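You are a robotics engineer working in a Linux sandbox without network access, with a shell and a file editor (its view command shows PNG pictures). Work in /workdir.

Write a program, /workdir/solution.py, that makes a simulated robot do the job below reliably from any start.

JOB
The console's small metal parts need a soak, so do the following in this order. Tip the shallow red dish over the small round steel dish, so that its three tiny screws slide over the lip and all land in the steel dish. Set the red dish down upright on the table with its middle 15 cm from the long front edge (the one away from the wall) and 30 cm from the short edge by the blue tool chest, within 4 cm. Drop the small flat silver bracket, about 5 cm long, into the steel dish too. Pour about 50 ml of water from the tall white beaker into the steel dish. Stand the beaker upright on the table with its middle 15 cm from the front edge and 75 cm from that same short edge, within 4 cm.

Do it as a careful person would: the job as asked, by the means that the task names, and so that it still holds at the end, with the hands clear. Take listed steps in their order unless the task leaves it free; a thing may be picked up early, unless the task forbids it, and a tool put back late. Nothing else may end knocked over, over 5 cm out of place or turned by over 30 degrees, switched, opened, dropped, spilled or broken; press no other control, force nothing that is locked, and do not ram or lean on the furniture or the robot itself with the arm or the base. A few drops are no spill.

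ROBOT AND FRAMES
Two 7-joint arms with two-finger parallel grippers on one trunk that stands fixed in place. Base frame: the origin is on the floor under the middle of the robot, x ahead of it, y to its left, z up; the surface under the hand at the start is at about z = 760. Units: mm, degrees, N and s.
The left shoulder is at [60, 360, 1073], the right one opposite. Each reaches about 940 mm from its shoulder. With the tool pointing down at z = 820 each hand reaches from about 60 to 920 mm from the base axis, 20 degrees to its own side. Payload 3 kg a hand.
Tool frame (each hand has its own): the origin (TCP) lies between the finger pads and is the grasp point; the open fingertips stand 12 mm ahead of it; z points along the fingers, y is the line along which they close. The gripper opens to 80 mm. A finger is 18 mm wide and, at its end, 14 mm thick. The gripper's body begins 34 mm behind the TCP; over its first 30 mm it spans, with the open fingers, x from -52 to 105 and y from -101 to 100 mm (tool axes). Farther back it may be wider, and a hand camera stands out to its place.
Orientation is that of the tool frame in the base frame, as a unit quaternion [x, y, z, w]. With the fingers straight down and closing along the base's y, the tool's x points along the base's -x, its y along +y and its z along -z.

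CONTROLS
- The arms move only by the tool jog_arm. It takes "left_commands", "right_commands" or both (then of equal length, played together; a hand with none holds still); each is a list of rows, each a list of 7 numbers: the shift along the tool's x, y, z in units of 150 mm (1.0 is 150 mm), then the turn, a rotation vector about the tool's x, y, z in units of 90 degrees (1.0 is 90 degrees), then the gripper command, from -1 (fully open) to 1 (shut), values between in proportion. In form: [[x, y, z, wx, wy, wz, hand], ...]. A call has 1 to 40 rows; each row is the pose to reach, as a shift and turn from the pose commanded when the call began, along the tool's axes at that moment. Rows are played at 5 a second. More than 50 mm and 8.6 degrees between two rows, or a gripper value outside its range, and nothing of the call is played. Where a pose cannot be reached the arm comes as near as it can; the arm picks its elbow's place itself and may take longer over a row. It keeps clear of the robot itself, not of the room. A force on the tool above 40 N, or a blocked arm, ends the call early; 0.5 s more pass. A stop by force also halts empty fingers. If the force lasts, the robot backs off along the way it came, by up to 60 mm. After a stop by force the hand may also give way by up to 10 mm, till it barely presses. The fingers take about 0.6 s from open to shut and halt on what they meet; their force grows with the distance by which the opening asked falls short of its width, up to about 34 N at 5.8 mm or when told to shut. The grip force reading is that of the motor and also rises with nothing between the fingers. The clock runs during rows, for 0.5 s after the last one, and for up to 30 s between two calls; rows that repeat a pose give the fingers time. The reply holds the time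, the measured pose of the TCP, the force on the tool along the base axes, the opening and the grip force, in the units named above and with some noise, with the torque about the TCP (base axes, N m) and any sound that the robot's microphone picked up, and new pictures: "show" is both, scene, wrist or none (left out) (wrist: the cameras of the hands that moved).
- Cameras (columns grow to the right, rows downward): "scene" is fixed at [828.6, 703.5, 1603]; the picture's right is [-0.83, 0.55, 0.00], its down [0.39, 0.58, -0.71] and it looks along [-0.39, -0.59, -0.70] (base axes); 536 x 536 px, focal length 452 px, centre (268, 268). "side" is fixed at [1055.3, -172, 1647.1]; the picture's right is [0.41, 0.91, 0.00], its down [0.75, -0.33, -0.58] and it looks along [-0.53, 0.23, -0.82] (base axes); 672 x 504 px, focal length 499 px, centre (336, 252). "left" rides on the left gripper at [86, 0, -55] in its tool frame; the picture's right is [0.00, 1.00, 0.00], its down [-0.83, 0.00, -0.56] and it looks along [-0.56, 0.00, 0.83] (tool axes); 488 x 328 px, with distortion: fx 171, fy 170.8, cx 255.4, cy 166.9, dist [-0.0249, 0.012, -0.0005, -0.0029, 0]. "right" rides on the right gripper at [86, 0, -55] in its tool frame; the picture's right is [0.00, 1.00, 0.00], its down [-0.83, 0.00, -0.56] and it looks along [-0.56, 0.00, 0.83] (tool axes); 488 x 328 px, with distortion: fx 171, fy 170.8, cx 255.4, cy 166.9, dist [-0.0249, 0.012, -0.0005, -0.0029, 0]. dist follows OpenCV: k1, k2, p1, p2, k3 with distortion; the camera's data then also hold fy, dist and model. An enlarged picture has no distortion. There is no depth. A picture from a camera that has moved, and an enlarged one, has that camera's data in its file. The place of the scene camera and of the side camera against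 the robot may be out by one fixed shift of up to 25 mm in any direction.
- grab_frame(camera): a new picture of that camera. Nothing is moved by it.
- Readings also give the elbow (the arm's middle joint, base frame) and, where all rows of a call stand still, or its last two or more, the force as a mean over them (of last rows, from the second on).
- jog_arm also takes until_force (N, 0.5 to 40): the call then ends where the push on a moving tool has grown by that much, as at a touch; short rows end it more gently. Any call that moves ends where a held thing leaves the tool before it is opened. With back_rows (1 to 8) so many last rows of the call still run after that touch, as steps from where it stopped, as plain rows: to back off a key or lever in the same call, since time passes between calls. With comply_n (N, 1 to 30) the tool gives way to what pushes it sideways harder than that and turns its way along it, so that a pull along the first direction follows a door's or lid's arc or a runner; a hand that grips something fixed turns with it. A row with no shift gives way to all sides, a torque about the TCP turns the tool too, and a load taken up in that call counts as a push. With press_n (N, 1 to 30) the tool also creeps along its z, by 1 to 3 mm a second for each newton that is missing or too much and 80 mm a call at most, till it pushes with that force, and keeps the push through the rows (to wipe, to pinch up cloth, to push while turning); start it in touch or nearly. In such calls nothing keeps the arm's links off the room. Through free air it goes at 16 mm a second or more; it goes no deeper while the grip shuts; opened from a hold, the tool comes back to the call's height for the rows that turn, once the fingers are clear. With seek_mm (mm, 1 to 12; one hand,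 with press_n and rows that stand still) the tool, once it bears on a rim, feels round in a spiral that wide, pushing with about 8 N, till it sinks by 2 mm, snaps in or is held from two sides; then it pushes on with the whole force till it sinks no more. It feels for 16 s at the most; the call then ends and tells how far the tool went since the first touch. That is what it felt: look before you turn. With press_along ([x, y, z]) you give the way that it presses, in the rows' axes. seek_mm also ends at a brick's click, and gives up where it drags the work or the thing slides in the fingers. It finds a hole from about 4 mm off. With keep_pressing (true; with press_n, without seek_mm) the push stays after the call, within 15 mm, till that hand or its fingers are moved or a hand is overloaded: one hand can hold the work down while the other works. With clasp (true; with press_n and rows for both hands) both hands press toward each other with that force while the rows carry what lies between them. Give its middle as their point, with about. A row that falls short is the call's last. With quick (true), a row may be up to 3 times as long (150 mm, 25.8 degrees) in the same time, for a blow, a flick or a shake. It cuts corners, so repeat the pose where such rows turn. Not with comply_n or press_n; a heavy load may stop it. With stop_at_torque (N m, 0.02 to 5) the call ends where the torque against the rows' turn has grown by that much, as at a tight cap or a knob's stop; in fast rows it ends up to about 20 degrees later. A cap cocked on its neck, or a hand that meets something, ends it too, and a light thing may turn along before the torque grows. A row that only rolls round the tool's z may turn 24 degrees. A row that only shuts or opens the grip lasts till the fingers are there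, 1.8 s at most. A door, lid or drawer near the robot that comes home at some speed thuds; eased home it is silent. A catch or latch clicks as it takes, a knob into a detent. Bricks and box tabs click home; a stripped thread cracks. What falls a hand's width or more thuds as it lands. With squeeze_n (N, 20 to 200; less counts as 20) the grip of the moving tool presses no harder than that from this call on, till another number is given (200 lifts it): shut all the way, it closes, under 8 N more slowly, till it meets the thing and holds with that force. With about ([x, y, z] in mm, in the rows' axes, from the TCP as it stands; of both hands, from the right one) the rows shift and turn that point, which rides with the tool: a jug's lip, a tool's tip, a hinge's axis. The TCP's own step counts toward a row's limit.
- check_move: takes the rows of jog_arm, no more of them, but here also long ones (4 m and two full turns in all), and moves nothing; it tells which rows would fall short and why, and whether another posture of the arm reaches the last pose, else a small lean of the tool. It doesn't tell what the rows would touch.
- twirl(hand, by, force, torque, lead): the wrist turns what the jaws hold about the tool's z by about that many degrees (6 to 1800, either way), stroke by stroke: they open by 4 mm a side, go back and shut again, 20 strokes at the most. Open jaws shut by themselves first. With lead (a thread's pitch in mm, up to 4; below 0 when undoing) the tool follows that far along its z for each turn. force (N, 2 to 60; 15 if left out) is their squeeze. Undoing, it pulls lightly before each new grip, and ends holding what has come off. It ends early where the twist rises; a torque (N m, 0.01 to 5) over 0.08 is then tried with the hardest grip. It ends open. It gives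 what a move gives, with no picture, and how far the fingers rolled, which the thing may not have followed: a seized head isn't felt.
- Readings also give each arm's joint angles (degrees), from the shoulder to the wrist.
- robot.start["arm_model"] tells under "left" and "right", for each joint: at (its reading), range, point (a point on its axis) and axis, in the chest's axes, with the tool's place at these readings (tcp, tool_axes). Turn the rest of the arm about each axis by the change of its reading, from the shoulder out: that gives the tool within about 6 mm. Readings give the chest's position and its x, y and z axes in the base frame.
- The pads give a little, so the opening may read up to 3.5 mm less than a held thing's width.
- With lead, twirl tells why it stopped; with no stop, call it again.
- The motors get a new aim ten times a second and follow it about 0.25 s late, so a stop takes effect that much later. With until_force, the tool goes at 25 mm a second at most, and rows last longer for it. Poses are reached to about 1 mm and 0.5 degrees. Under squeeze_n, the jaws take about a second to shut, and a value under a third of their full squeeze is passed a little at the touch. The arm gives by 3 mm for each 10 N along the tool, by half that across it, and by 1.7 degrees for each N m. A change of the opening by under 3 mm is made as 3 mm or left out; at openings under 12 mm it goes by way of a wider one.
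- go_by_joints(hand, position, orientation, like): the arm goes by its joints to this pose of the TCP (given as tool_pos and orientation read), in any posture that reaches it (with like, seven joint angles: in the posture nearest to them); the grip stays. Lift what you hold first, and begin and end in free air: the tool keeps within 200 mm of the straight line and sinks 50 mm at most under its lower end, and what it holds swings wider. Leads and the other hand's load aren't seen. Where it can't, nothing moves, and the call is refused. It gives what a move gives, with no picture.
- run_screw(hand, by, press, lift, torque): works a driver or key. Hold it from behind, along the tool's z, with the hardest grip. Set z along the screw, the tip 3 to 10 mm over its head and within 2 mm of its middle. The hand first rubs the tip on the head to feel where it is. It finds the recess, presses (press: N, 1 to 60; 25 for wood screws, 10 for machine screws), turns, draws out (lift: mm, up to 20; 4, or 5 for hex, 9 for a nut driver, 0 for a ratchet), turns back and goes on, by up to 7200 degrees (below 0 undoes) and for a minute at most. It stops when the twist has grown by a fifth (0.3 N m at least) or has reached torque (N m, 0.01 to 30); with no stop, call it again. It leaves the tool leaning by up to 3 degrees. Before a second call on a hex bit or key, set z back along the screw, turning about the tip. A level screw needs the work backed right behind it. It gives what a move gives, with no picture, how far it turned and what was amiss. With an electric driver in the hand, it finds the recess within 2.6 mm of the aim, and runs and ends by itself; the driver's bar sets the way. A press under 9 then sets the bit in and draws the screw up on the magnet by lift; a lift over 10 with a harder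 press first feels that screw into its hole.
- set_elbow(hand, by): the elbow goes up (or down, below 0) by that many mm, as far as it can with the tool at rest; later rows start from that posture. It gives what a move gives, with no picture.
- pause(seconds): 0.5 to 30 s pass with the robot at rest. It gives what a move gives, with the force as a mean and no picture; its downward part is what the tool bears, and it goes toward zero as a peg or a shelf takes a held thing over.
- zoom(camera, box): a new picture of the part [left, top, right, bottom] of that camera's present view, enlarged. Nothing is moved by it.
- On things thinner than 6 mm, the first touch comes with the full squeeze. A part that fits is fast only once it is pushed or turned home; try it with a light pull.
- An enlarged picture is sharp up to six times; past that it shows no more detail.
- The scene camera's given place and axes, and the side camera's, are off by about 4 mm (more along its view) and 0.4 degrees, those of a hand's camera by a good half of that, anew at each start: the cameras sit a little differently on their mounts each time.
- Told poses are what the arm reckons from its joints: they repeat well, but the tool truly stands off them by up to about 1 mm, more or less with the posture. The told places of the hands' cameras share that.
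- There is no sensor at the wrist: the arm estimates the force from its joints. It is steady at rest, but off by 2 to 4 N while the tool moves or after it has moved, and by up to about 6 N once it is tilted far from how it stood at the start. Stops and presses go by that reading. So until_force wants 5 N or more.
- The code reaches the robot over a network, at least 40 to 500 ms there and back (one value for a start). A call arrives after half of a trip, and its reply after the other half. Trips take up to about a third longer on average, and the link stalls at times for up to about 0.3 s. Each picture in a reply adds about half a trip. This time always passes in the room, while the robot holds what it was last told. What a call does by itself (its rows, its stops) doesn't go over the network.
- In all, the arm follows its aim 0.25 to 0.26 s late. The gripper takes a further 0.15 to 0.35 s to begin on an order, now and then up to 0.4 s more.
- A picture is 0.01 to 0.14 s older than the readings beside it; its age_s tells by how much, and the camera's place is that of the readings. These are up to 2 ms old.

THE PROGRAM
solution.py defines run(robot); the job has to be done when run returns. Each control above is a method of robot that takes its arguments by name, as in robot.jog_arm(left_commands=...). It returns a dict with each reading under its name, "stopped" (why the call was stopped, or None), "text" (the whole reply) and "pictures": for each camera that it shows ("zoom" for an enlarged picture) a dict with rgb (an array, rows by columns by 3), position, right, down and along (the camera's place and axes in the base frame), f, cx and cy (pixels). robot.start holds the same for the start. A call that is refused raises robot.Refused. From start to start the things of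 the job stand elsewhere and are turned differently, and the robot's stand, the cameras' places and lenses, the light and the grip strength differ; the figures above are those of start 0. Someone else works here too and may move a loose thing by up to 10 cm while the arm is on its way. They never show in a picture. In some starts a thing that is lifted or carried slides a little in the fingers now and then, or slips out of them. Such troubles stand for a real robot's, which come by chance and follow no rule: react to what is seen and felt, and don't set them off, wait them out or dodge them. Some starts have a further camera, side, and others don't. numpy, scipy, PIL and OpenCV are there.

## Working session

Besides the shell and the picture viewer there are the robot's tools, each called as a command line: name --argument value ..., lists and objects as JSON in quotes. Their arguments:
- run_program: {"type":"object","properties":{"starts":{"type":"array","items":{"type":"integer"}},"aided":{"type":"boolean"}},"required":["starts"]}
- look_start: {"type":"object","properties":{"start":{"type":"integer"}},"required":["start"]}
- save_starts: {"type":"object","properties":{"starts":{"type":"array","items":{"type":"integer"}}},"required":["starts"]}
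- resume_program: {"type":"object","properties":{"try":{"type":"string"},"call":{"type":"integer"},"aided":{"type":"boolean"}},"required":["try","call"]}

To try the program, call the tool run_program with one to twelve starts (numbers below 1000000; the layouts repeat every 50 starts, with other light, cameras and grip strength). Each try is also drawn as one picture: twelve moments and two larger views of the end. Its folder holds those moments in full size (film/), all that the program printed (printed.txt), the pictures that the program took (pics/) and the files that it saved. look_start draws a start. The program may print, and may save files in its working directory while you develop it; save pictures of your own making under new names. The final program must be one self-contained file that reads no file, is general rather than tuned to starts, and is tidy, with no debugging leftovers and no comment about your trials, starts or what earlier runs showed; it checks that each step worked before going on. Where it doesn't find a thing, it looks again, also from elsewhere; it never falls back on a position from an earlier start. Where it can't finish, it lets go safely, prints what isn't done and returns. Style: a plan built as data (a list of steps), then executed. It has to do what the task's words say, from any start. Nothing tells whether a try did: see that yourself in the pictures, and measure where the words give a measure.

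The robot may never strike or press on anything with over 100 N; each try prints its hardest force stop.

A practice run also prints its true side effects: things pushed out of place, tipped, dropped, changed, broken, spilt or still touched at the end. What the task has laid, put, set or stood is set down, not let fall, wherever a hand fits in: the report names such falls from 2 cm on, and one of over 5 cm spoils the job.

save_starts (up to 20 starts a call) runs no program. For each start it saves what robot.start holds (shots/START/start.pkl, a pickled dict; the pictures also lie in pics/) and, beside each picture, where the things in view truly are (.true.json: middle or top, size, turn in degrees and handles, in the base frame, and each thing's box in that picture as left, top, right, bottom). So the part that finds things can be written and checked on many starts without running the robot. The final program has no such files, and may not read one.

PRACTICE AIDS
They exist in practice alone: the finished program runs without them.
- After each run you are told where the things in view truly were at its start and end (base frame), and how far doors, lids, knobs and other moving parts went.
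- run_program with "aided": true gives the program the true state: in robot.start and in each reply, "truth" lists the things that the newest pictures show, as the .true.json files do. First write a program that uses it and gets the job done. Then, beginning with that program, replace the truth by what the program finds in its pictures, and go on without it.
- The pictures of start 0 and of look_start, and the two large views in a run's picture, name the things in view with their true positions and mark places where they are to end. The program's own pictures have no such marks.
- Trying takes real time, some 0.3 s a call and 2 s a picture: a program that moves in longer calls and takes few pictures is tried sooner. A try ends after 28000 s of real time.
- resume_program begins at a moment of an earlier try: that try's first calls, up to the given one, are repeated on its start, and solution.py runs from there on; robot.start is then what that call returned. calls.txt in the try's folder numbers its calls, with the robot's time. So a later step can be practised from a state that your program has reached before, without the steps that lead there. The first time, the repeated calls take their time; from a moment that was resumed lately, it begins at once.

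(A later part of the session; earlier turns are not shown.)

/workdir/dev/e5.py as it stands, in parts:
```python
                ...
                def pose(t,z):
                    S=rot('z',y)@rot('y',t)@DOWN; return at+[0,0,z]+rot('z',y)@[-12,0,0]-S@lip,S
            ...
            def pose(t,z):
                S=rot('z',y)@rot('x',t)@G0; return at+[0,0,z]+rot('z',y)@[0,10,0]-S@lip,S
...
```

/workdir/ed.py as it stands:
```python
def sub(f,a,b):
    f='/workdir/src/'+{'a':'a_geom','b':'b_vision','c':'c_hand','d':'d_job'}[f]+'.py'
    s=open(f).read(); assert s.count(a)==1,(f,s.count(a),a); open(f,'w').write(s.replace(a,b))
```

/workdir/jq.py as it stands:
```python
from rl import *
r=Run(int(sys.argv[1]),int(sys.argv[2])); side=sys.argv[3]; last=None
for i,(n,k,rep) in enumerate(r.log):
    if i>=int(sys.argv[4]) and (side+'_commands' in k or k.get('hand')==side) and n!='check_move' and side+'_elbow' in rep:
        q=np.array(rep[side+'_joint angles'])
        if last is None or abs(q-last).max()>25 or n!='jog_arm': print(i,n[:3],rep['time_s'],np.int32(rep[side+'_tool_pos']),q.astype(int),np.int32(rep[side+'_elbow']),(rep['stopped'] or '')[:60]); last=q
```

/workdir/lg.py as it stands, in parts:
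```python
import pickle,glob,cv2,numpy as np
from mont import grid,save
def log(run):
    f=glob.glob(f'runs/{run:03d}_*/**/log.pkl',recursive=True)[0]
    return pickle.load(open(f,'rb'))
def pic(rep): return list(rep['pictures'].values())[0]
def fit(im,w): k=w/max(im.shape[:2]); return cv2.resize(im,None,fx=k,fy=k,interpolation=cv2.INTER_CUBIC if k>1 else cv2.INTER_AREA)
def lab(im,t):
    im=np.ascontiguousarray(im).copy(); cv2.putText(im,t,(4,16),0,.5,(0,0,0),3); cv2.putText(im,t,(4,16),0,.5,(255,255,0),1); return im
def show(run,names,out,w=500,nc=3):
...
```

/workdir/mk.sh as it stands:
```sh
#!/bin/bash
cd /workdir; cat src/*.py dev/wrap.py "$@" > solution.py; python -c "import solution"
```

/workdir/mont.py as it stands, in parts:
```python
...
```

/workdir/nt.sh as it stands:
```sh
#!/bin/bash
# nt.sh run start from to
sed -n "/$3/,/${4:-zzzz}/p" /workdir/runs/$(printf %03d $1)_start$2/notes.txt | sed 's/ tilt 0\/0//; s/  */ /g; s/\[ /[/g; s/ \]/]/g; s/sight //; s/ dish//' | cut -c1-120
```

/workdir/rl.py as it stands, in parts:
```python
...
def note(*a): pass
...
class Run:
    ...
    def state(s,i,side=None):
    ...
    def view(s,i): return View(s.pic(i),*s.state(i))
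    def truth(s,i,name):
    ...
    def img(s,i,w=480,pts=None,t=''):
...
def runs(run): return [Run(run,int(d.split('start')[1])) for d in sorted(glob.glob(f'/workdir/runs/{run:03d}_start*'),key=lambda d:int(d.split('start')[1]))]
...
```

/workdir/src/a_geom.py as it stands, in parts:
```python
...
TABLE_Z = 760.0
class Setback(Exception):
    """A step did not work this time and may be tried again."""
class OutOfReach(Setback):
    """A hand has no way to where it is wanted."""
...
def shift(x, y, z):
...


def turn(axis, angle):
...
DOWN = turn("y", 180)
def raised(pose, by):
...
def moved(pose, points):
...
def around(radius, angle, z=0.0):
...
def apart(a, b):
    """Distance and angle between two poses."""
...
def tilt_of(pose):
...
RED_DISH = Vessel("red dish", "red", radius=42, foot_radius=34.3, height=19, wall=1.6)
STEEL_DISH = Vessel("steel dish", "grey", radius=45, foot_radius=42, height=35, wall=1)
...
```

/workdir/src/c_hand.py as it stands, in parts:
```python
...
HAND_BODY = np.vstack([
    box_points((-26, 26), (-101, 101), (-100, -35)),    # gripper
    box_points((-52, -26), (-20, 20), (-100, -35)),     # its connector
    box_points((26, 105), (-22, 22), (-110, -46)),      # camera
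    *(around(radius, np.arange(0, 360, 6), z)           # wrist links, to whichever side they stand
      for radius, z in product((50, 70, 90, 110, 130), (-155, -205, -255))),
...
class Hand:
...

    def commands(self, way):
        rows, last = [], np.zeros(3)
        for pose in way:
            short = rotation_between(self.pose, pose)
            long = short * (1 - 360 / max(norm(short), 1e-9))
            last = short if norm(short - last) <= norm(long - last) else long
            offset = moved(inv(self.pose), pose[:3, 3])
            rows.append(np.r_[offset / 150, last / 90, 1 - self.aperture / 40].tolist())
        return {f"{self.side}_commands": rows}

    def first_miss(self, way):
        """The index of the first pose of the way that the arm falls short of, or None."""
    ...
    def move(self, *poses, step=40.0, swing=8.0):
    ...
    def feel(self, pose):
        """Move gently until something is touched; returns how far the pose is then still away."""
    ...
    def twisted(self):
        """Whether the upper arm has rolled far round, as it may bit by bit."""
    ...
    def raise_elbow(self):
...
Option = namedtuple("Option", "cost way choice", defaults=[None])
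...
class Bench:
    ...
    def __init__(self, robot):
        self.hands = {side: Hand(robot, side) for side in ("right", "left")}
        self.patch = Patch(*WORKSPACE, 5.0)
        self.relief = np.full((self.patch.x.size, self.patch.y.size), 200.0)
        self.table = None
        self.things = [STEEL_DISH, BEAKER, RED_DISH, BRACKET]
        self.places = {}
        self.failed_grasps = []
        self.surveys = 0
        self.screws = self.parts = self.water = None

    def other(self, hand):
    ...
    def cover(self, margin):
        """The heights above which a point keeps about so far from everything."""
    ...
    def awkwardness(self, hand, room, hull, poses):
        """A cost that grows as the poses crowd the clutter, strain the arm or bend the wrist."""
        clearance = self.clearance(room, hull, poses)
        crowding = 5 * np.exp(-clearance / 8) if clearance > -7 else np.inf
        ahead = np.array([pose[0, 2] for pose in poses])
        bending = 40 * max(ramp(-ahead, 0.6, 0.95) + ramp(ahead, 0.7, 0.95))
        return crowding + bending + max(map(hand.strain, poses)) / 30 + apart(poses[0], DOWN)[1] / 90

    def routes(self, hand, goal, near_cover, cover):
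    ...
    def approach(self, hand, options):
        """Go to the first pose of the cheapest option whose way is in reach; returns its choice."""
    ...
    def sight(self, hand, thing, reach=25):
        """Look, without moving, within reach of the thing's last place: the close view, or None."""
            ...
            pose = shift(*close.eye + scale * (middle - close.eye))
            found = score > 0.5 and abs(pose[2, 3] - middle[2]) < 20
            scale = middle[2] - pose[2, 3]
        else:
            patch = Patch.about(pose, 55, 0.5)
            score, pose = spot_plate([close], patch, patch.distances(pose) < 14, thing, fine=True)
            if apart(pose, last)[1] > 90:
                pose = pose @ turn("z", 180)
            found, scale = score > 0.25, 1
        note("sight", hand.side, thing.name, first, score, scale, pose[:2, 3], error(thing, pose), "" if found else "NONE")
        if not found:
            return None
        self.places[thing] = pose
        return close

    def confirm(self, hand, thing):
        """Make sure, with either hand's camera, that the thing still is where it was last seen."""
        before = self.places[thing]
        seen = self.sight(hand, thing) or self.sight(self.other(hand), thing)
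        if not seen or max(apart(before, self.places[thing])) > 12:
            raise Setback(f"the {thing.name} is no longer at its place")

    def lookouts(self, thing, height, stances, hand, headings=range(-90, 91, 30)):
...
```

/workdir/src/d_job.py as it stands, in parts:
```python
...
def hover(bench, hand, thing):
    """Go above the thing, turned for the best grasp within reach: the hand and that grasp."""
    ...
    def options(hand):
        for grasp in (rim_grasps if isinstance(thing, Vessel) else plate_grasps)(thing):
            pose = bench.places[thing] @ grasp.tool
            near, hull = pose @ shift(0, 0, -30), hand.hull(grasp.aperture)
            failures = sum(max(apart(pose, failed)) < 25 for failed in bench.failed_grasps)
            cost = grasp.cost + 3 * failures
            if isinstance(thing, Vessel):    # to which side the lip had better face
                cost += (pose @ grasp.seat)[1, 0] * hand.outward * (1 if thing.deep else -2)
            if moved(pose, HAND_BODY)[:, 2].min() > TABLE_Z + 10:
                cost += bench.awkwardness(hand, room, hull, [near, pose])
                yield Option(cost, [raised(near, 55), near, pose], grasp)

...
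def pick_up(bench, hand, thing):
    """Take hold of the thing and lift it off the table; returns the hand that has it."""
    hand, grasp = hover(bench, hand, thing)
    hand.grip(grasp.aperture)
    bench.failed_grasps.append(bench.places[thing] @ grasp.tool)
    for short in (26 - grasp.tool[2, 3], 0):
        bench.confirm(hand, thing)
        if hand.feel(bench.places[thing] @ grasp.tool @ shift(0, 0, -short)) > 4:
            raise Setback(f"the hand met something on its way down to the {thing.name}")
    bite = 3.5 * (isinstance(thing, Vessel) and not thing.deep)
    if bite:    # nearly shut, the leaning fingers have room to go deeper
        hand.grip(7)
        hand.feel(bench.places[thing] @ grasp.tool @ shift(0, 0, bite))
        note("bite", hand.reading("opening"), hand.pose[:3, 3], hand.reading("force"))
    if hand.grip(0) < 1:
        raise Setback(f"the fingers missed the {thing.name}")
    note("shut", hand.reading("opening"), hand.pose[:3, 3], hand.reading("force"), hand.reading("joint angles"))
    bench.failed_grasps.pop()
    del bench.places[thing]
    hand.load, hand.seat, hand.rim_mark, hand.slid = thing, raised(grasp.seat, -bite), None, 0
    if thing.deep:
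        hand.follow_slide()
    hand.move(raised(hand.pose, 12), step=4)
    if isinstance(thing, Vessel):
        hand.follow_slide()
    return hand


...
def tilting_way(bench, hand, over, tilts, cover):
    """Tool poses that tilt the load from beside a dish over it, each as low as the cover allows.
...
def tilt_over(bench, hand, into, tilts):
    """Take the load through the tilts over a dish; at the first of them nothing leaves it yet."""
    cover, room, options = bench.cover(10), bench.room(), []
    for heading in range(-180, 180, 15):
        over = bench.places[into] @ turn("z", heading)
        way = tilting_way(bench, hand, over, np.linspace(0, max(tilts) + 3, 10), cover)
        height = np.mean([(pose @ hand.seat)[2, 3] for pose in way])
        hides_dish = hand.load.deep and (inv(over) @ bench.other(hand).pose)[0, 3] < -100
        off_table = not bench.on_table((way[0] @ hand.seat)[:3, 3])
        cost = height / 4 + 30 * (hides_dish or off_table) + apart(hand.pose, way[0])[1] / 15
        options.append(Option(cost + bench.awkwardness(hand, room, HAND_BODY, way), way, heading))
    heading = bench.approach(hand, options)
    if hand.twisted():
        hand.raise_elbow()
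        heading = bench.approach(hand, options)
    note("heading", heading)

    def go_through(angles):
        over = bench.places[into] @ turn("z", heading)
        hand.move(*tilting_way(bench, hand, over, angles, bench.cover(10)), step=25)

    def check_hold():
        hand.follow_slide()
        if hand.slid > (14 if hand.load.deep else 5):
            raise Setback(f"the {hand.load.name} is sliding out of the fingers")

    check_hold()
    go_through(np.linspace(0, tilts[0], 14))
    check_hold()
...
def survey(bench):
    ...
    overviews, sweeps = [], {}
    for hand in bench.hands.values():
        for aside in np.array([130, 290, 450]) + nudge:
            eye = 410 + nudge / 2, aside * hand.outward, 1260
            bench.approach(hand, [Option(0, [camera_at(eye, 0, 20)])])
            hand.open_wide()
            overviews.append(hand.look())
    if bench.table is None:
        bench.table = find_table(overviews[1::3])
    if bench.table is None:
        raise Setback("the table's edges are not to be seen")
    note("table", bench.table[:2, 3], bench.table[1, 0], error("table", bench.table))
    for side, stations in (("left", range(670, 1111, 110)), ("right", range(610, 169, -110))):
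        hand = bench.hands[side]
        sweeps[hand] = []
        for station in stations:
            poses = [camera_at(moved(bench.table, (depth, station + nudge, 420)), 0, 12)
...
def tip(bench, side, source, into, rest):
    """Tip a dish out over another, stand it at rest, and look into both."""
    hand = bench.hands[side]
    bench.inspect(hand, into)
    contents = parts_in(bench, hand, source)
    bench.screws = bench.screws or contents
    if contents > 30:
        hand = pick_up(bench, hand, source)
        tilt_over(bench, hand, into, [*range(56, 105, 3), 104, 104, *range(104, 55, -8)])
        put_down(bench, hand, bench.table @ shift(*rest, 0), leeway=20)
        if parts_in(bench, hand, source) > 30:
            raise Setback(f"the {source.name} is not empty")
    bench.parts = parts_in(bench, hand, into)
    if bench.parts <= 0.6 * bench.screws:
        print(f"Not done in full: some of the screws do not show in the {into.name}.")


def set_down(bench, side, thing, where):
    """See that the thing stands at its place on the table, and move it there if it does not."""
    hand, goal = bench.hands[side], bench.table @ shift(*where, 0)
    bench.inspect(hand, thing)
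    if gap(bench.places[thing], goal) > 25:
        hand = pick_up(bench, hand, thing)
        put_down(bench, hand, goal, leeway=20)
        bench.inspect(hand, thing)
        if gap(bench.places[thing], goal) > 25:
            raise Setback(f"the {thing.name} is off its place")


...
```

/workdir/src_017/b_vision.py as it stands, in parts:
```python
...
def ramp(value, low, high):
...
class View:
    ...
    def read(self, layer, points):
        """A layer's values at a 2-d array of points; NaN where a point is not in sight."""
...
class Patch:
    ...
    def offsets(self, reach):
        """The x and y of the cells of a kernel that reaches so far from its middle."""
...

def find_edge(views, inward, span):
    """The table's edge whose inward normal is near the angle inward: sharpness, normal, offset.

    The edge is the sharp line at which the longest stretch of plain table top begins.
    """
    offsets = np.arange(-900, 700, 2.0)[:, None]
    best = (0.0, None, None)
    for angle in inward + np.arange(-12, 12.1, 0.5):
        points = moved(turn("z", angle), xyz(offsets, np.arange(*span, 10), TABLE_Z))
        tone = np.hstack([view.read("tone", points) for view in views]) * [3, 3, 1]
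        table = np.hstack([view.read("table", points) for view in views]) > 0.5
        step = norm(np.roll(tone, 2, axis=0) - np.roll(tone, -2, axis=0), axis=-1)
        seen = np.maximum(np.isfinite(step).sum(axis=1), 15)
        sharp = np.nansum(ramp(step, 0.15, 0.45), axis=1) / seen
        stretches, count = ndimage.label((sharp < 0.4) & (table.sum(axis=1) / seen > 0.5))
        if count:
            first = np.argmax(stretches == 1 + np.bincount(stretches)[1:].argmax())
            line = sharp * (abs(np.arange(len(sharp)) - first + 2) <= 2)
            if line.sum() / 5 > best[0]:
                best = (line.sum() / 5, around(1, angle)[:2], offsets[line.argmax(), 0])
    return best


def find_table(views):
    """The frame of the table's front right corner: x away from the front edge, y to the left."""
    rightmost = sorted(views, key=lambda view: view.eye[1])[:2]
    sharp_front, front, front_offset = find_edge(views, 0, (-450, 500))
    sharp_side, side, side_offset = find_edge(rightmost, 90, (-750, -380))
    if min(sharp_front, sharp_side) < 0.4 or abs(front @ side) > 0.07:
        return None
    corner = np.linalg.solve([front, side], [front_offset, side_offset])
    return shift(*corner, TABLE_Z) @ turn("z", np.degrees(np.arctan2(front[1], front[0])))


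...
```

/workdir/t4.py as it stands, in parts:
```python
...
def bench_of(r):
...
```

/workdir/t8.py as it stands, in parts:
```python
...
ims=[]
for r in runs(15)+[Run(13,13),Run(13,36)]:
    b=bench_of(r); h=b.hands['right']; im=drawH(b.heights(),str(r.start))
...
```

View /workdir/v/a.png

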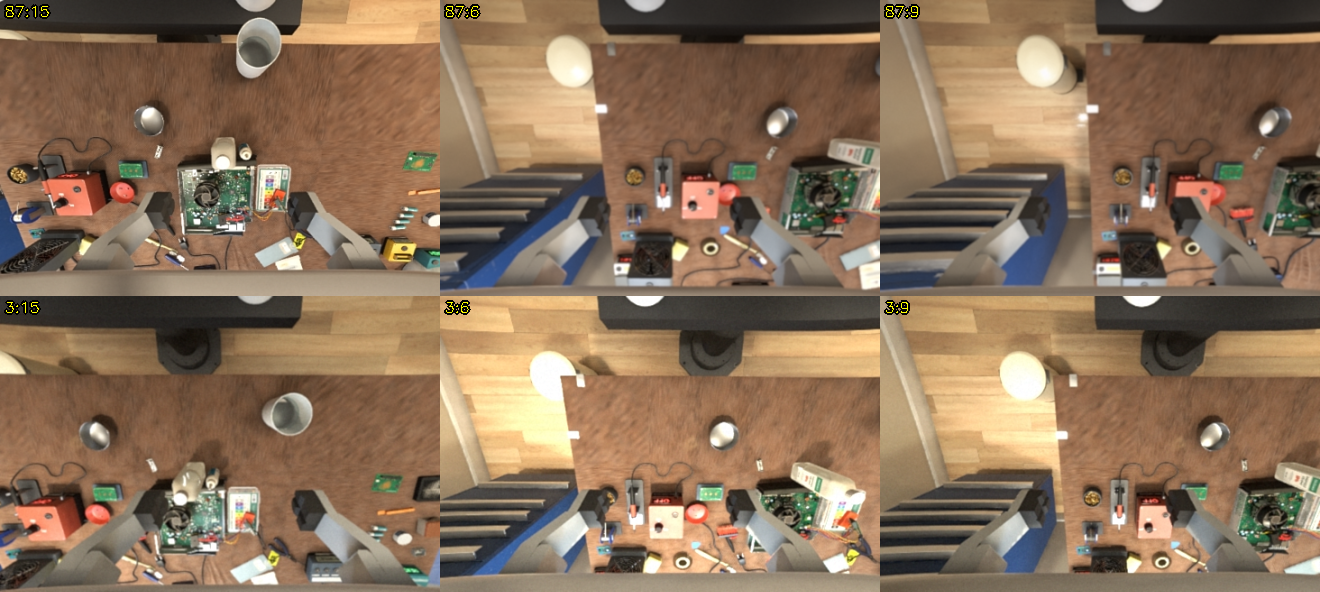

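```bash
cd /workdir; python - <<'E'
from ed import *
sub('d','find_table(overviews[1::3])','find_table(overviews)')
sub('b','''    rightmost = sorted(views, key=lambda view: view.eye[1])[:2]
    sharp_front, front, front_offset = find_edge(views, 0, (-450, 500))
    sharp_side, side, side_offset = find_edge(rightmost, 90, (-750, -380))
''','''    from_right = sorted(views, key=lambda view: view.eye[1])
    sharp_front, front, front_offset = find_edge(from_right[1::3], 0, (-450, 500))
    sharp_side, side, side_offset = find_edge(from_right[:2], 90, (-750, -380))
''')
E
cat > t9.py <<'E'
from rl import *
from multiprocessing import Pool
def f(a):
    r=Run(*a); I=[i for i,(n,k,rep) in enumerate(r.log) if n=='grab_frame'][:6]
    V=[r.view(i) for i in I]; t=r.truth(50,'work table'); c=np.array(t['centre'][:2])-(520,870)
    E=[]; fe=globals()['find_edge']; g=find_table.__globals__; o=g['find_edge']
    def w(*a): E.append(o(*a)); return E[-1]
    g['find_edge']=w; T=find_table(V); g['find_edge']=o
    return '%s %s %s'%(a[1],None if T is None else T[:2,3]-c,' '.join('%.2f/%.1f'%(e[0],np.degrees(np.arctan2(e[1][1],e[1][0]))) for e in E))
S={}
for d in sorted(glob.glob('runs/*/log.pkl')):
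    n,s=int(d[5:8]),int(d.split('start')[1].split('/')[0])
    if n>=13 and n!=16 and n!=14: S[s]=n
print('\n'.join(Pool(4).map(f,[(n,s) for s,n in S.items()])))
E
nproc; time python t9.py; ./nt.sh 19 6 "heading" "grasp" | head -20; python jq.py 19 6 right 95 | head -8
```

```text
2
0 [12.   2.3] 0.65/0.0 0.63/89.0
1 [12.   1.2] 0.64/0.0 0.59/89.0
13 [ 6.  -2.5] 0.59/0.0 0.77/89.0
2 [10.   3.2] 0.65/0.0 0.59/89.0
29 [10.  -0.5] 0.59/0.0 0.70/89.0
36 [6.  6.4] 0.60/0.0 0.59/89.0
37 [ 10.  233.8] 0.75/0.0 0.46/91.0
8 [12. -2.] 0.70/0.0 0.58/90.0
26 [ 10.  244.1] 0.68/0.0 0.49/89.5
35 [ 6.  -0.7] 0.65/0.0 0.63/89.0
3 [ 6.  -0.8] 0.57/0.0 0.65/89.5
4 [14.   3.6] 0.72/0.0 0.61/89.5
5 [10.   5.2] 0.57/0.0 0.56/89.0
6 [10.   1.6] 0.64/0.0 0.58/89.5
87 [  8. 242.] 0.69/0.0 0.46/90.0
[102 139s] heading -90
[103 139s] seat -0.24 2.37 err [-2.2 0.4 1.2] tilt 0/1 2.90
[105 143s] seat -0.77 2.37 err [-1.6 -0.9 0.2] tilt 56/57 2.90
[107 143s] right steel 0.28 0.88 -0.20 [401.9 22.2] err [-0.1 0.2 -0.5] 
[108 146s] OFFTRACK 34.00 24.57
[108 146s] SETBACK the right hand was held back
[111 152s] route [29, 29, 32, 32, 32, 0, 0, 0]
[113 155s] seat 0.53 2.37 err [-2.4 0.1 0.5] tilt 0/1 2.90
[114 157s] down 0.55 [2.2, 0.6, 3.0]
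[122 166s] right steel 0.81 1.00 0.16 [402.1 21.5] err [0.1 -0.5 -0.5] 
[126 169s] right red 0.92 0.83 0.23 [401.5 160.1] err [-0.5 0.1 -0.5] 
[126 169s] AREA red 91.68
[128 172s] grasp right 52.21 18 [15. -18.1 -0.1]
[142 189s] heading -75
[143 189s] seat -0.53 3.62 err [-0.4 -0.5 0.3] tilt 0/1 4.40
[145 193s] seat -2.43 3.62 err [0. -0.4 -0.2] tilt 56/56 4.20
[147 193s] right steel 0.32 0.94 -0.05 [401.9 21.7] err [-0.1 -0.3 -0.5] 
[148 200s] tilted 56 104 [386.6 79. 871.3] [35.6, 16.9, 16.1, 133.1, 67.8, 24.6, -26.5]
[149 200s] seat -1.60 3.62 err [-0.4 -0.3 0.3] tilt 56/56 4.40
[151 204s] route [0, 29, 32, 32, 32, 32, 32, 32, 32, 32, 32, 20, 20, 20, 20, 0, 0, 0, 0]
95 jog 126.7 [ 748 -100  780] [ 32  59 -11  71 -12  55  47] [ 332 -204 1165] 
102 jog 139.1 [402 169 788] [ 64  44  -3  94 -20  57  73] [ 184 -108 1239] 
104 jog 142.9 [403  79 871] [  7  26  40 143  -6 -15  49] [ 249 -283 1328] 
108 jog 146.4 [400  48 882] [-28  60  65 151  -4 -32  16] [ 353 -431 1199] 
110 jog 151.9 [400  79 847] [ 78  28 -21 116 -13  50  64] [ 134 -151 1313] 
112 jog 155.4 [400 199 789] [ 76  50 -17  86  -6  59  66] [ 150  -80 1215] 
120 jog 166.2 [466  21 945] [ 55  18 -16 112  18  65  29] [ 177 -230 1348] 
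132 jog 178.3 [387 207 803] [ 75  47 -15  88  -1  59  49] [ 153  -89 1228] 
real	0m18.069s
user	0m33.890s
sys	0m1.514s
```

```bash
cd /workdir; python - <<'E'
from ed import *
sub('b','''def find_edge(views, inward, span):
    """The table's edge whose inward normal is near the angle inward: sharpness, normal, offset.
''','''def find_edge(views, angles, span):
    """The table's edge whose inward normal has one of the angles: sharpness, angle, offset.
''')
sub('b','''    best = (0.0, None, None)
    for angle in inward + np.arange(-12, 12.1, 0.5):
''','''    best = (0.0, 0.0, 0.0)
    for angle in angles:
''')
sub('b','''            if line.sum() / 5 > best[0]:
                best = (line.sum() / 5, around(1, angle)[:2], offsets[line.argmax(), 0])
''','''            if line.sum() / 5 > best[0]:
                best = (line.sum() / 5, angle, np.average(offsets[:, 0], weights=line ** 2))
''')
sub('b','''    sharp_front, front, front_offset = find_edge(from_right[1::3], 0, (-450, 500))
    sharp_side, side, side_offset = find_edge(from_right[:2], 90, (-750, -380))
    if min(sharp_front, sharp_side) < 0.4 or abs(front @ side) > 0.07:
        return None
    corner = np.linalg.solve([front, side], [front_offset, side_offset])
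    return shift(*corner, TABLE_Z) @ turn("z", np.degrees(np.arctan2(front[1], front[0])))
''','''    sharp_front, angle, front = find_edge(from_right[1::3], np.arange(-12, 12.1, 0.25), (-450, 500))
    sharp_side, _, side = find_edge(from_right[:2], [angle + 90], (-front - 280, -front - 30))
    if min(sharp_front, sharp_side) < 0.4:
        return None
    return turn("z", angle) @ shift(front, side, TABLE_Z)
''')
E
sed -i 's/np.degrees(np.arctan2(e\[1\]\[1\],e\[1\]\[0\]))/e[1]/' t9.py; python t9.py
cat > t10.py <<'E'
from rl import *
def bend(sh,pose):
    x,y,z=moved(pose,(0,0,-207))-sh
    out=np.hypot(x,y)-60
    slope=np.arccos(min(np.hypot(out,z)/720,1))-np.arctan2(z,out)+0.1
    f=around(np.cos(slope),np.degrees(np.arctan2(y,x)),-np.sin(slope))
    return np.degrees(np.arccos(f@pose[:3,2]))
A=[]
for r in runs(15)+runs(17)+runs(19):
    for i,(n,k,rep) in enumerate(r.log):
        for side in ('left','right'):
            if n=='jog_arm' and side+'_commands' in k:
                q=rep[side+'_joint angles']; T,_=r.state(i,side); b=bend(np.array([60,360 if side=='left' else -360,1073]),T)
                if abs(q[2])<45: A.append((b,q[5]))
                if side=='right' and 30<180-tilt_of(T)<38 and abs(T[2,3]-871)<8 and len(k['right_commands'])<20: print(r.start,i,int(b),np.int32(q),'az',int(np.degrees(np.arctan2(T[1,2],T[0,2]))))
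A=np.array(A)
for lo in range(10,110,15):
    m=(A[:,0]>=lo)&(A[:,0]<lo+15)
    if m.any(): print(lo,m.sum(),np.percentile(A[m,1]-A[m,0],[0,10,50,90,100]))
E
python t10.py
```

```text
0 [11.4  0.4] 0.65/0.0 0.68/90.0
1 [ 9.9 -0.4] 0.65/-0.2 0.72/89.8
13 [ 4.5 -3. ] 0.60/-0.2 0.73/89.8
2 [10.3  0.1] 0.65/0.0 0.61/90.0
29 [ 9.7 -1.6] 0.59/0.0 0.71/90.0
36 [7.1 2.9] 0.60/0.0 0.69/90.0
37 [ 9.4 -1.6] 0.75/0.0 0.65/90.0
8 [11.2  0.5] 0.70/0.0 0.65/90.0
26 [10.7  0.6] 0.68/0.0 0.72/90.0
35 [ 3.7 -4.2] 0.65/-0.2 0.76/89.8
3 [ 9.7 -3.7] 0.59/0.2 0.74/90.2
4 [13.2  4.5] 0.72/0.0 0.69/90.0
5 [13.7  1.4] 0.67/0.2 0.65/90.2
6 [10.3  0.7] 0.64/0.0 0.72/90.0
87 [6.5 1.7] 0.70/-0.2 0.67/89.8
1 69 45 [ -4   7  37 144  41  45 -46] az 134
8 69 35 [-13  24  54 136  37  18 -13] az 105
26 75 28 [ -2  35  56 134   0   6  28] az 105
29 69 29 [-13  30  54 134  27   8   5] az 90
35 95 21 [ 82  38 -45 125  21   2 119] az 0
35 127 30 [100  57 -63 121  54  19 -66] az -15
1 217 54 [-76 -28 108 137  50  74  99] az 164
35 104 40 [  2  30  35 120  34  27 -12] az 104
36 104 8 [  9  29  24 128  19  -8  53] az 44
37 104 54 [   7   28   45  122  -61   68 -107] az -54
2 104 20 [-13  29  58 142  31  -7  17] az 74
3 122 39 [ -4  16  34 136  49  31 -31] az 104
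4 104 30 [ 14   2  23 152  82  25 -39] az 90
5 104 38 [  2  13  40 141  51  31 -34] az 120
6 104 17 [  7  26  40 143  -6 -15  49] az 72
6 144 30 [ 36  16  15 133  68  24 -26] az 104
10 111 [-42.2  -6.8   2.3   4.   10.1]
25 205 [-11.1  -4.1   0.4   5.7   9.9]
40 194 [-13.2  -6.9  -0.4   3.8  14. ]
55 175 [-11.9 -10.8  -5.2   2.6   5.2]
70 280 [-16.1 -10.5   0.3   4.3  12.6]
85 298 [-14.4  -6.1   0.9   2.6   9.9]
100 3 [-7.7 -7.5 -6.8 -5.8 -5.5]
```

```bash
cd /workdir; python - <<'E'
from ed import *
sub('c','''        ahead = np.array([pose[0, 2] for pose in poses])
        bending = 40 * max(ramp(-ahead, 0.6, 0.95) + ramp(ahead, 0.7, 0.95))
        return crowding + bending + max(map(hand.strain, poses)) / 30 + apart(poses[0], DOWN)[1] / 90
''','''        failures = sum(max(apart(poses[-1], failed)) < 25 for failed in self.failed_poses)
        strain = max(map(hand.strain, poses)) / 30 + apart(poses[0], DOWN)[1] / 90
        return crowding + strain + 3 * failures ** 2
''')
sub('c','''crowd the clutter, strain the arm or bend the wrist."""''','''crowd the clutter, strain the arm or have failed before."""''')
sub('c','self.failed_grasps = []','self.failed_poses = []')
sub('c','''    def commands(self, way):''','''    def wrist_bend(self, pose):
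        """About the angle between forearm and tool; a nearly straight wrist locks up."""
        x, y, z = moved(pose, (0, 0, -207)) - self.shoulder
        out = np.hypot(x, y) - 60
        slope = np.arccos(min(np.hypot(out, z) / 720, 1)) - np.arctan2(z, out) + 0.1
        forearm = around(np.cos(slope), np.degrees(np.arctan2(y, x)), -np.sin(slope))
        return np.degrees(np.arccos(np.clip(forearm @ pose[:3, 2], -1, 1)))

    def commands(self, way):''')
sub('d','''            failures = sum(max(apart(pose, failed)) < 25 for failed in bench.failed_grasps)
            cost = grasp.cost + 3 * failures
''','''            cost = grasp.cost
''')
sub('d','bench.failed_grasps.append','bench.failed_poses.append')
sub('d','bench.failed_grasps.pop','bench.failed_poses.pop')
sub('d','''        options.append(Option(cost + bench.awkwardness(hand, room, HAND_BODY, way), way, heading))
    heading = bench.approach(hand, options)
    if hand.twisted():
        hand.raise_elbow()
        heading = bench.approach(hand, options)
    note("heading", heading)

    def go_through(angles):
        over = bench.places[into] @ turn("z", heading)
        hand.move(*tilting_way(bench, hand, over, angles, bench.cover(10)), step=25)
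''','''        cost += 30 * ramp(min(map(hand.wrist_bend, way)), 45, 15) ** 2
        cost += bench.awkwardness(hand, room, HAND_BODY, way)
        options.append(Option(cost, way, (heading, way)))
    heading, plan = bench.approach(hand, options)
    if hand.twisted():
        hand.raise_elbow()
        heading, plan = bench.approach(hand, options)
    note("heading", heading)

    def go_through(angles):
        over = bench.places[into] @ turn("z", heading)
        way = tilting_way(bench, hand, over, angles, bench.cover(10))
        if hand.first_miss(way) is not None:
            bench.failed_poses.append(plan[-1])
            raise OutOfReach(f"the {hand.side} wrist cannot make the turn")
        hand.move(*way, step=25)
''')
s=open('src/d_job.py').read().replace('leeway=20)','leeway=16)').replace('goal) > 25','goal) > 22'); open('src/d_job.py','w').write(s)
E
./mk.sh; sed -i 's/runs(15)+\[Run(13,13),Run(13,36)\]/runs(17)+runs(19)[:5]/' t8.py; python t8.py | grep -v "^    " | grep "\["; ./nt.sh 19 2 "grasp right 11" "shut"; ./nt.sh 19 3 "grasp right 36" "shut";  ./nt.sh 19 5 "grasp left" "POURED" | grep "seat\|SETB\|down"
```

```text
1 [-15 -18 -10] [-105  -22  -10] 0.8
35 [  0 -18   0] [ 15 -22   0] 0.6
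36 [ 30 -18   0] [ 45 -22   0] 0.7
37 [ 15 -18  12] [ 15 -22  12] 0.7
2 [  0 -18   0] [ 45 -22   0] 0.7
3 [ 15 -18   0] [ 15 -22   0] 0.5
4 [  0 -18   0] [ 15 -22   0] 0.5
5 [  0 -18   0] [ 30 -22   0] 0.7
6 [-15 -18 -10] [-105  -22  -10] 0.8
[138 172s] grasp right 11.15 62 [70. -0. 0.]
[141 173s] right bracket 0.55 0.62 1 [630. -7.] err [-1. 1. 0.] -2 deg 
[143 179s] right bracket 0.02 NONE
[145 179s] left bracket 0.17 0.37 1 [598. -13.] err [-95. -28. 0.] 22 deg 
[145 179s] SETBACK the bracket is no longer at its place
[151 186s] right steel 0.85 1.00 -0.14 [438.7 -36.6] err [-0.3 0.4 -0.5] 
[151 186s] AREA steel 292.16
[154 188s] right bracket 0.00 NONE
[156 188s] right bracket 0.67 0.70 1 [692. 15.] err [-1. 0. 0.] 0 deg 
[158 193s] grasp right 8.28 32 [84. 0. -0.1]
[161 194s] right bracket 0.59 0.67 1 [692. 15.5] err [-1. 0.5 0.] 0 deg 
[164 200s] right bracket 0.32 0.60 1 [692.5 15.] err [-0.5 0. 0.] 0 deg 
[166 204s] shut 13.20 [690.9 -2.7 773.3] [0.8, 0.0, 0.2] [27.9, 54.5, 2.1, 79.8, -2.4, 46.0, -53.4]
[156 237s] grasp right 36.99 32 [18.1 0. -20.]
[159 239s] right bracket 0.71 0.55 1 [611. 26.5] err [8. 2.5 0.] 0 deg 
[161 246s] right bracket 0.04 NONE
[163 246s] left bracket 0.22 0.52 1 [609. 23.] err [6. -1. 0.] -2 deg 
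[165 252s] shut 13.30 [587.9 17. 775.8] [-0.5, -0.6, 1.9] [49.1, 41.3, -12.7, 115.5, 1.0, 5.7, 23.7]
[184 265s] seat 0.00 0.24 err [-1.1 -1.4 0.5] 3.20
[186 267s] seat 10.50 0.24 err [-0.1 -1.5 -0.1] tilt 0/1 2.80
[189 271s] seat 5.33 0.24 err [-1.2 -1.6 1.] tilt 0/1 2.80
[189 271s] SETBACK the beaker is sliding out of the fingers
[194 276s] seat 1.22 0.24 err [-0.2 -1.7 1.2] tilt 0/1 2.80
[195 278s] down 1.85 [-1.5, 1.1, -3.1]
[223 312s] seat 0.00 1.15 err [1.5 -1.5 0.1] 2.80
[225 314s] seat -0.46 1.15 err [0.6 -1. 0.3] tilt 0/1 2.80
[228 317s] seat 0.30 1.15 err [1.2 -2. 0.8] tilt 0/1 2.80
[230 321s] seat 0.61 1.15 err [1.3 -1.4 -1.] tilt 52/52 2.80
[235 328s] seat 1.22 1.15 err [1.8 -1.3 -0.9] tilt 53/53 2.80
[239 336s] seat 0.00 1.15 err [1. -1.6 0.2] tilt 0/1 2.80
[240 338s] down 1.80 [-2.4, 2.0, -3.6]
```

```bash
cd /workdir; cat > t11.py <<'E'
from t4 import *
for r in (Run(17,1),Run(19,6),Run(19,2)):
    b=bench_of(r); h=b.hands['right']
    h.first_miss=lambda w: None; b.withdraw=lambda h: None
    def mv(*p,**k): h.pose=p[-1]
    h.move=mv
    _,g=hover(b,h,RED_DISH); h.pose=raised(b.places.pop(RED_DISH)@g.tool,9); h.load=RED_DISH; h.seat=raised(g.seat,-3.5); h.reply=dict(h.reply,right_opening=3); h.slid=0
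    def ap(h,o):
        room=b.room()
        for x in sorted(o,key=lambda o:o.cost)[:5]:
            print(r.start,x.choice[0],'%.1f'%x.cost,'h %.1f'%(np.mean([(p@h.seat)[2,3] for p in x.way])/4),'awk %.1f'%b.awkwardness(h,room,HAND_BODY,x.way),np.int32(list(map(h.wrist_bend,x.way))))
        raise Setback()
    b.approach=ap
    with suppress(Setback): tilt_over(b,h,STEEL_DISH,[56,104])
r=Run(19,3); r2=Run(19,2)
out([r.img(i,300) for i in (154,159,161,163)]+[r2.img(145,300)],5)
E
python t11.py; grep -n bracket runs/019_start3/notes.txt | cut -c1-110
```

```text
1 165 226.4 h 210.8 awk 3.3 [67 49 39 31 31 37 48 61 73 85]
1 150 229.1 h 215.4 awk 3.1 [61 46 38 34 36 43 53 65 77 88]
1 135 229.2 h 215.3 awk 3.8 [49 41 37 37 41 48 59 71 84 95]
1 -180 229.6 h 209.0 awk 3.0 [65 51 38 27 25 33 46 61 75 88]
1 120 231.2 h 215.6 awk 4.0 [ 42  36  36  38  45  54  65  78  91 103]
6 165 218.0 h 208.9 awk 2.7 [68 56 48 41 41 46 54 64 75 87]
6 150 218.7 h 208.9 awk 2.8 [60 51 46 44 47 53 61 71 81 93]
6 135 219.7 h 208.7 awk 2.9 [ 51  46  44  46  52  60  69  79  90 101]
6 -180 220.1 h 209.5 awk 2.4 [76 60 48 38 35 38 47 59 71 84]
6 120 221.5 h 208.7 awk 3.0 [ 42  40  42  47  56  65  76  87  98 110]
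2 -45 227.7 h 216.4 awk 2.3 [51 43 31 32 40 50 61 72 84 97]
2 -60 228.0 h 216.4 awk 2.2 [59 49 39 30 34 43 54 65 77 89]
2 -75 229.0 h 216.0 awk 1.8 [67 54 41 27 28 36 48 60 72 85]
2 -30 229.1 h 213.9 awk 2.9 [ 37  30  29  34  45  56  68  80  92 106]
2 -90 233.2 h 214.3 awk 1.8 [74 57 37 25 22 30 43 57 71 84]
7:[66 81s] survey bracket 0.66 [602.5  20. ] err [-0.5 -4.   0. ] -3 deg tilt 0/0
44:[146 222s] == drop the bracket into the steel dish
47:[154 230s] sight right bracket 0.69 0.65 1 [603.5  23.5] err [ 0.5 -0.5  0. ] 0 deg tilt 0/0 
49:[159 239s] sight right bracket 0.71 0.55 1 [611.   26.5] err [8.  2.5 0. ] 0 deg tilt 0/0 
50:[161 246s] sight right bracket 0.04 NONE
51:[163 246s] sight left bracket 0.22 0.52 1 [609.  23.] err [ 6. -1.  0.] -2 deg tilt 0/0 
```

View /workdir/v/a.png

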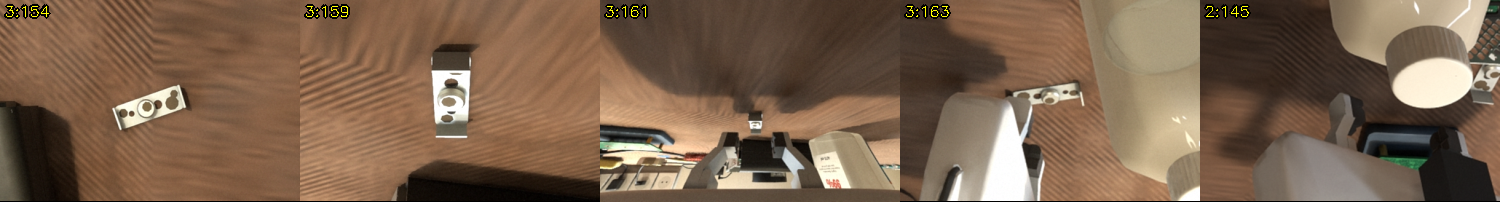

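```bash
cd /workdir; python - <<'E'
from ed import *
sub('c','''        """Make sure, with either hand's camera, that the thing still is where it was last seen."""
        before = self.places[thing]
        seen = self.sight(hand, thing) or self.sight(self.other(hand), thing)
        if not seen or max(apart(before, self.places[thing])) > 12:
            raise Setback(f"the {thing.name} is no longer at its place")
''','''        """Make sure with either camera that the thing has stayed put; returns where it shows."""
        place = self.places[thing]
        for looker in (hand, self.other(hand)):
            if self.sight(looker, thing):
                shown, self.places[thing] = self.places[thing], place
                if max(apart(shown, place)) < 13:
                    return shown
        raise Setback(f"the {thing.name} is no longer at its place")
''')
sub('c','found, scale = score > 0.25, 1','found, scale = score > 0.3, 1')
sub('d','''        bench.confirm(hand, thing)
        if hand.feel(bench.places[thing] @ grasp.tool @ shift(0, 0, -short)) > 4:
            raise Setback(f"the hand met something on its way down to the {thing.name}")
''','''        shown = bench.confirm(hand, thing)
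        target = (shown if isinstance(thing, Vessel) else bench.places[thing]) @ grasp.tool
        if hand.feel(target @ shift(0, 0, -short)) > 4:
            raise Setback(f"the hand met something on its way down to the {thing.name}")
''')
sub('d','hand.feel(bench.places[thing] @ grasp.tool @ shift(0, 0, bite))','hand.feel(target @ shift(0, 0, bite))')
sub('d','way)), 45, 15) ** 2','way)), 36, 10) ** 2')
sub('d','apart(hand.pose, way[0])[1] / 15','apart(hand.pose, way[0])[1] / 10')
E
./mk.sh; python t8.py | grep -v "^    " | grep "\[" | tr '\n' ';'
```

```text
1 [-15 -18 -10] [-105  -22  -10] 0.7;35 [  0 -18   0] [ 15 -22   0] 0.6;36 [ 30 -18   0] [ 45 -22   0] 0.6;37 [ 15 -18  12] [ 15 -22  12] 0.8;2 [  0 -18   0] [ 15 -22   0] 0.7;3 [ 15 -18   0] [ 15 -22   0] 0.7;4 [  0 -18   0] [ 15 -22   0] 0.7;5 [  0 -18   0] [ 30 -22   0] 0.8;6 [-15 -18 -10] [-90 -22 -10] 0.6;
```

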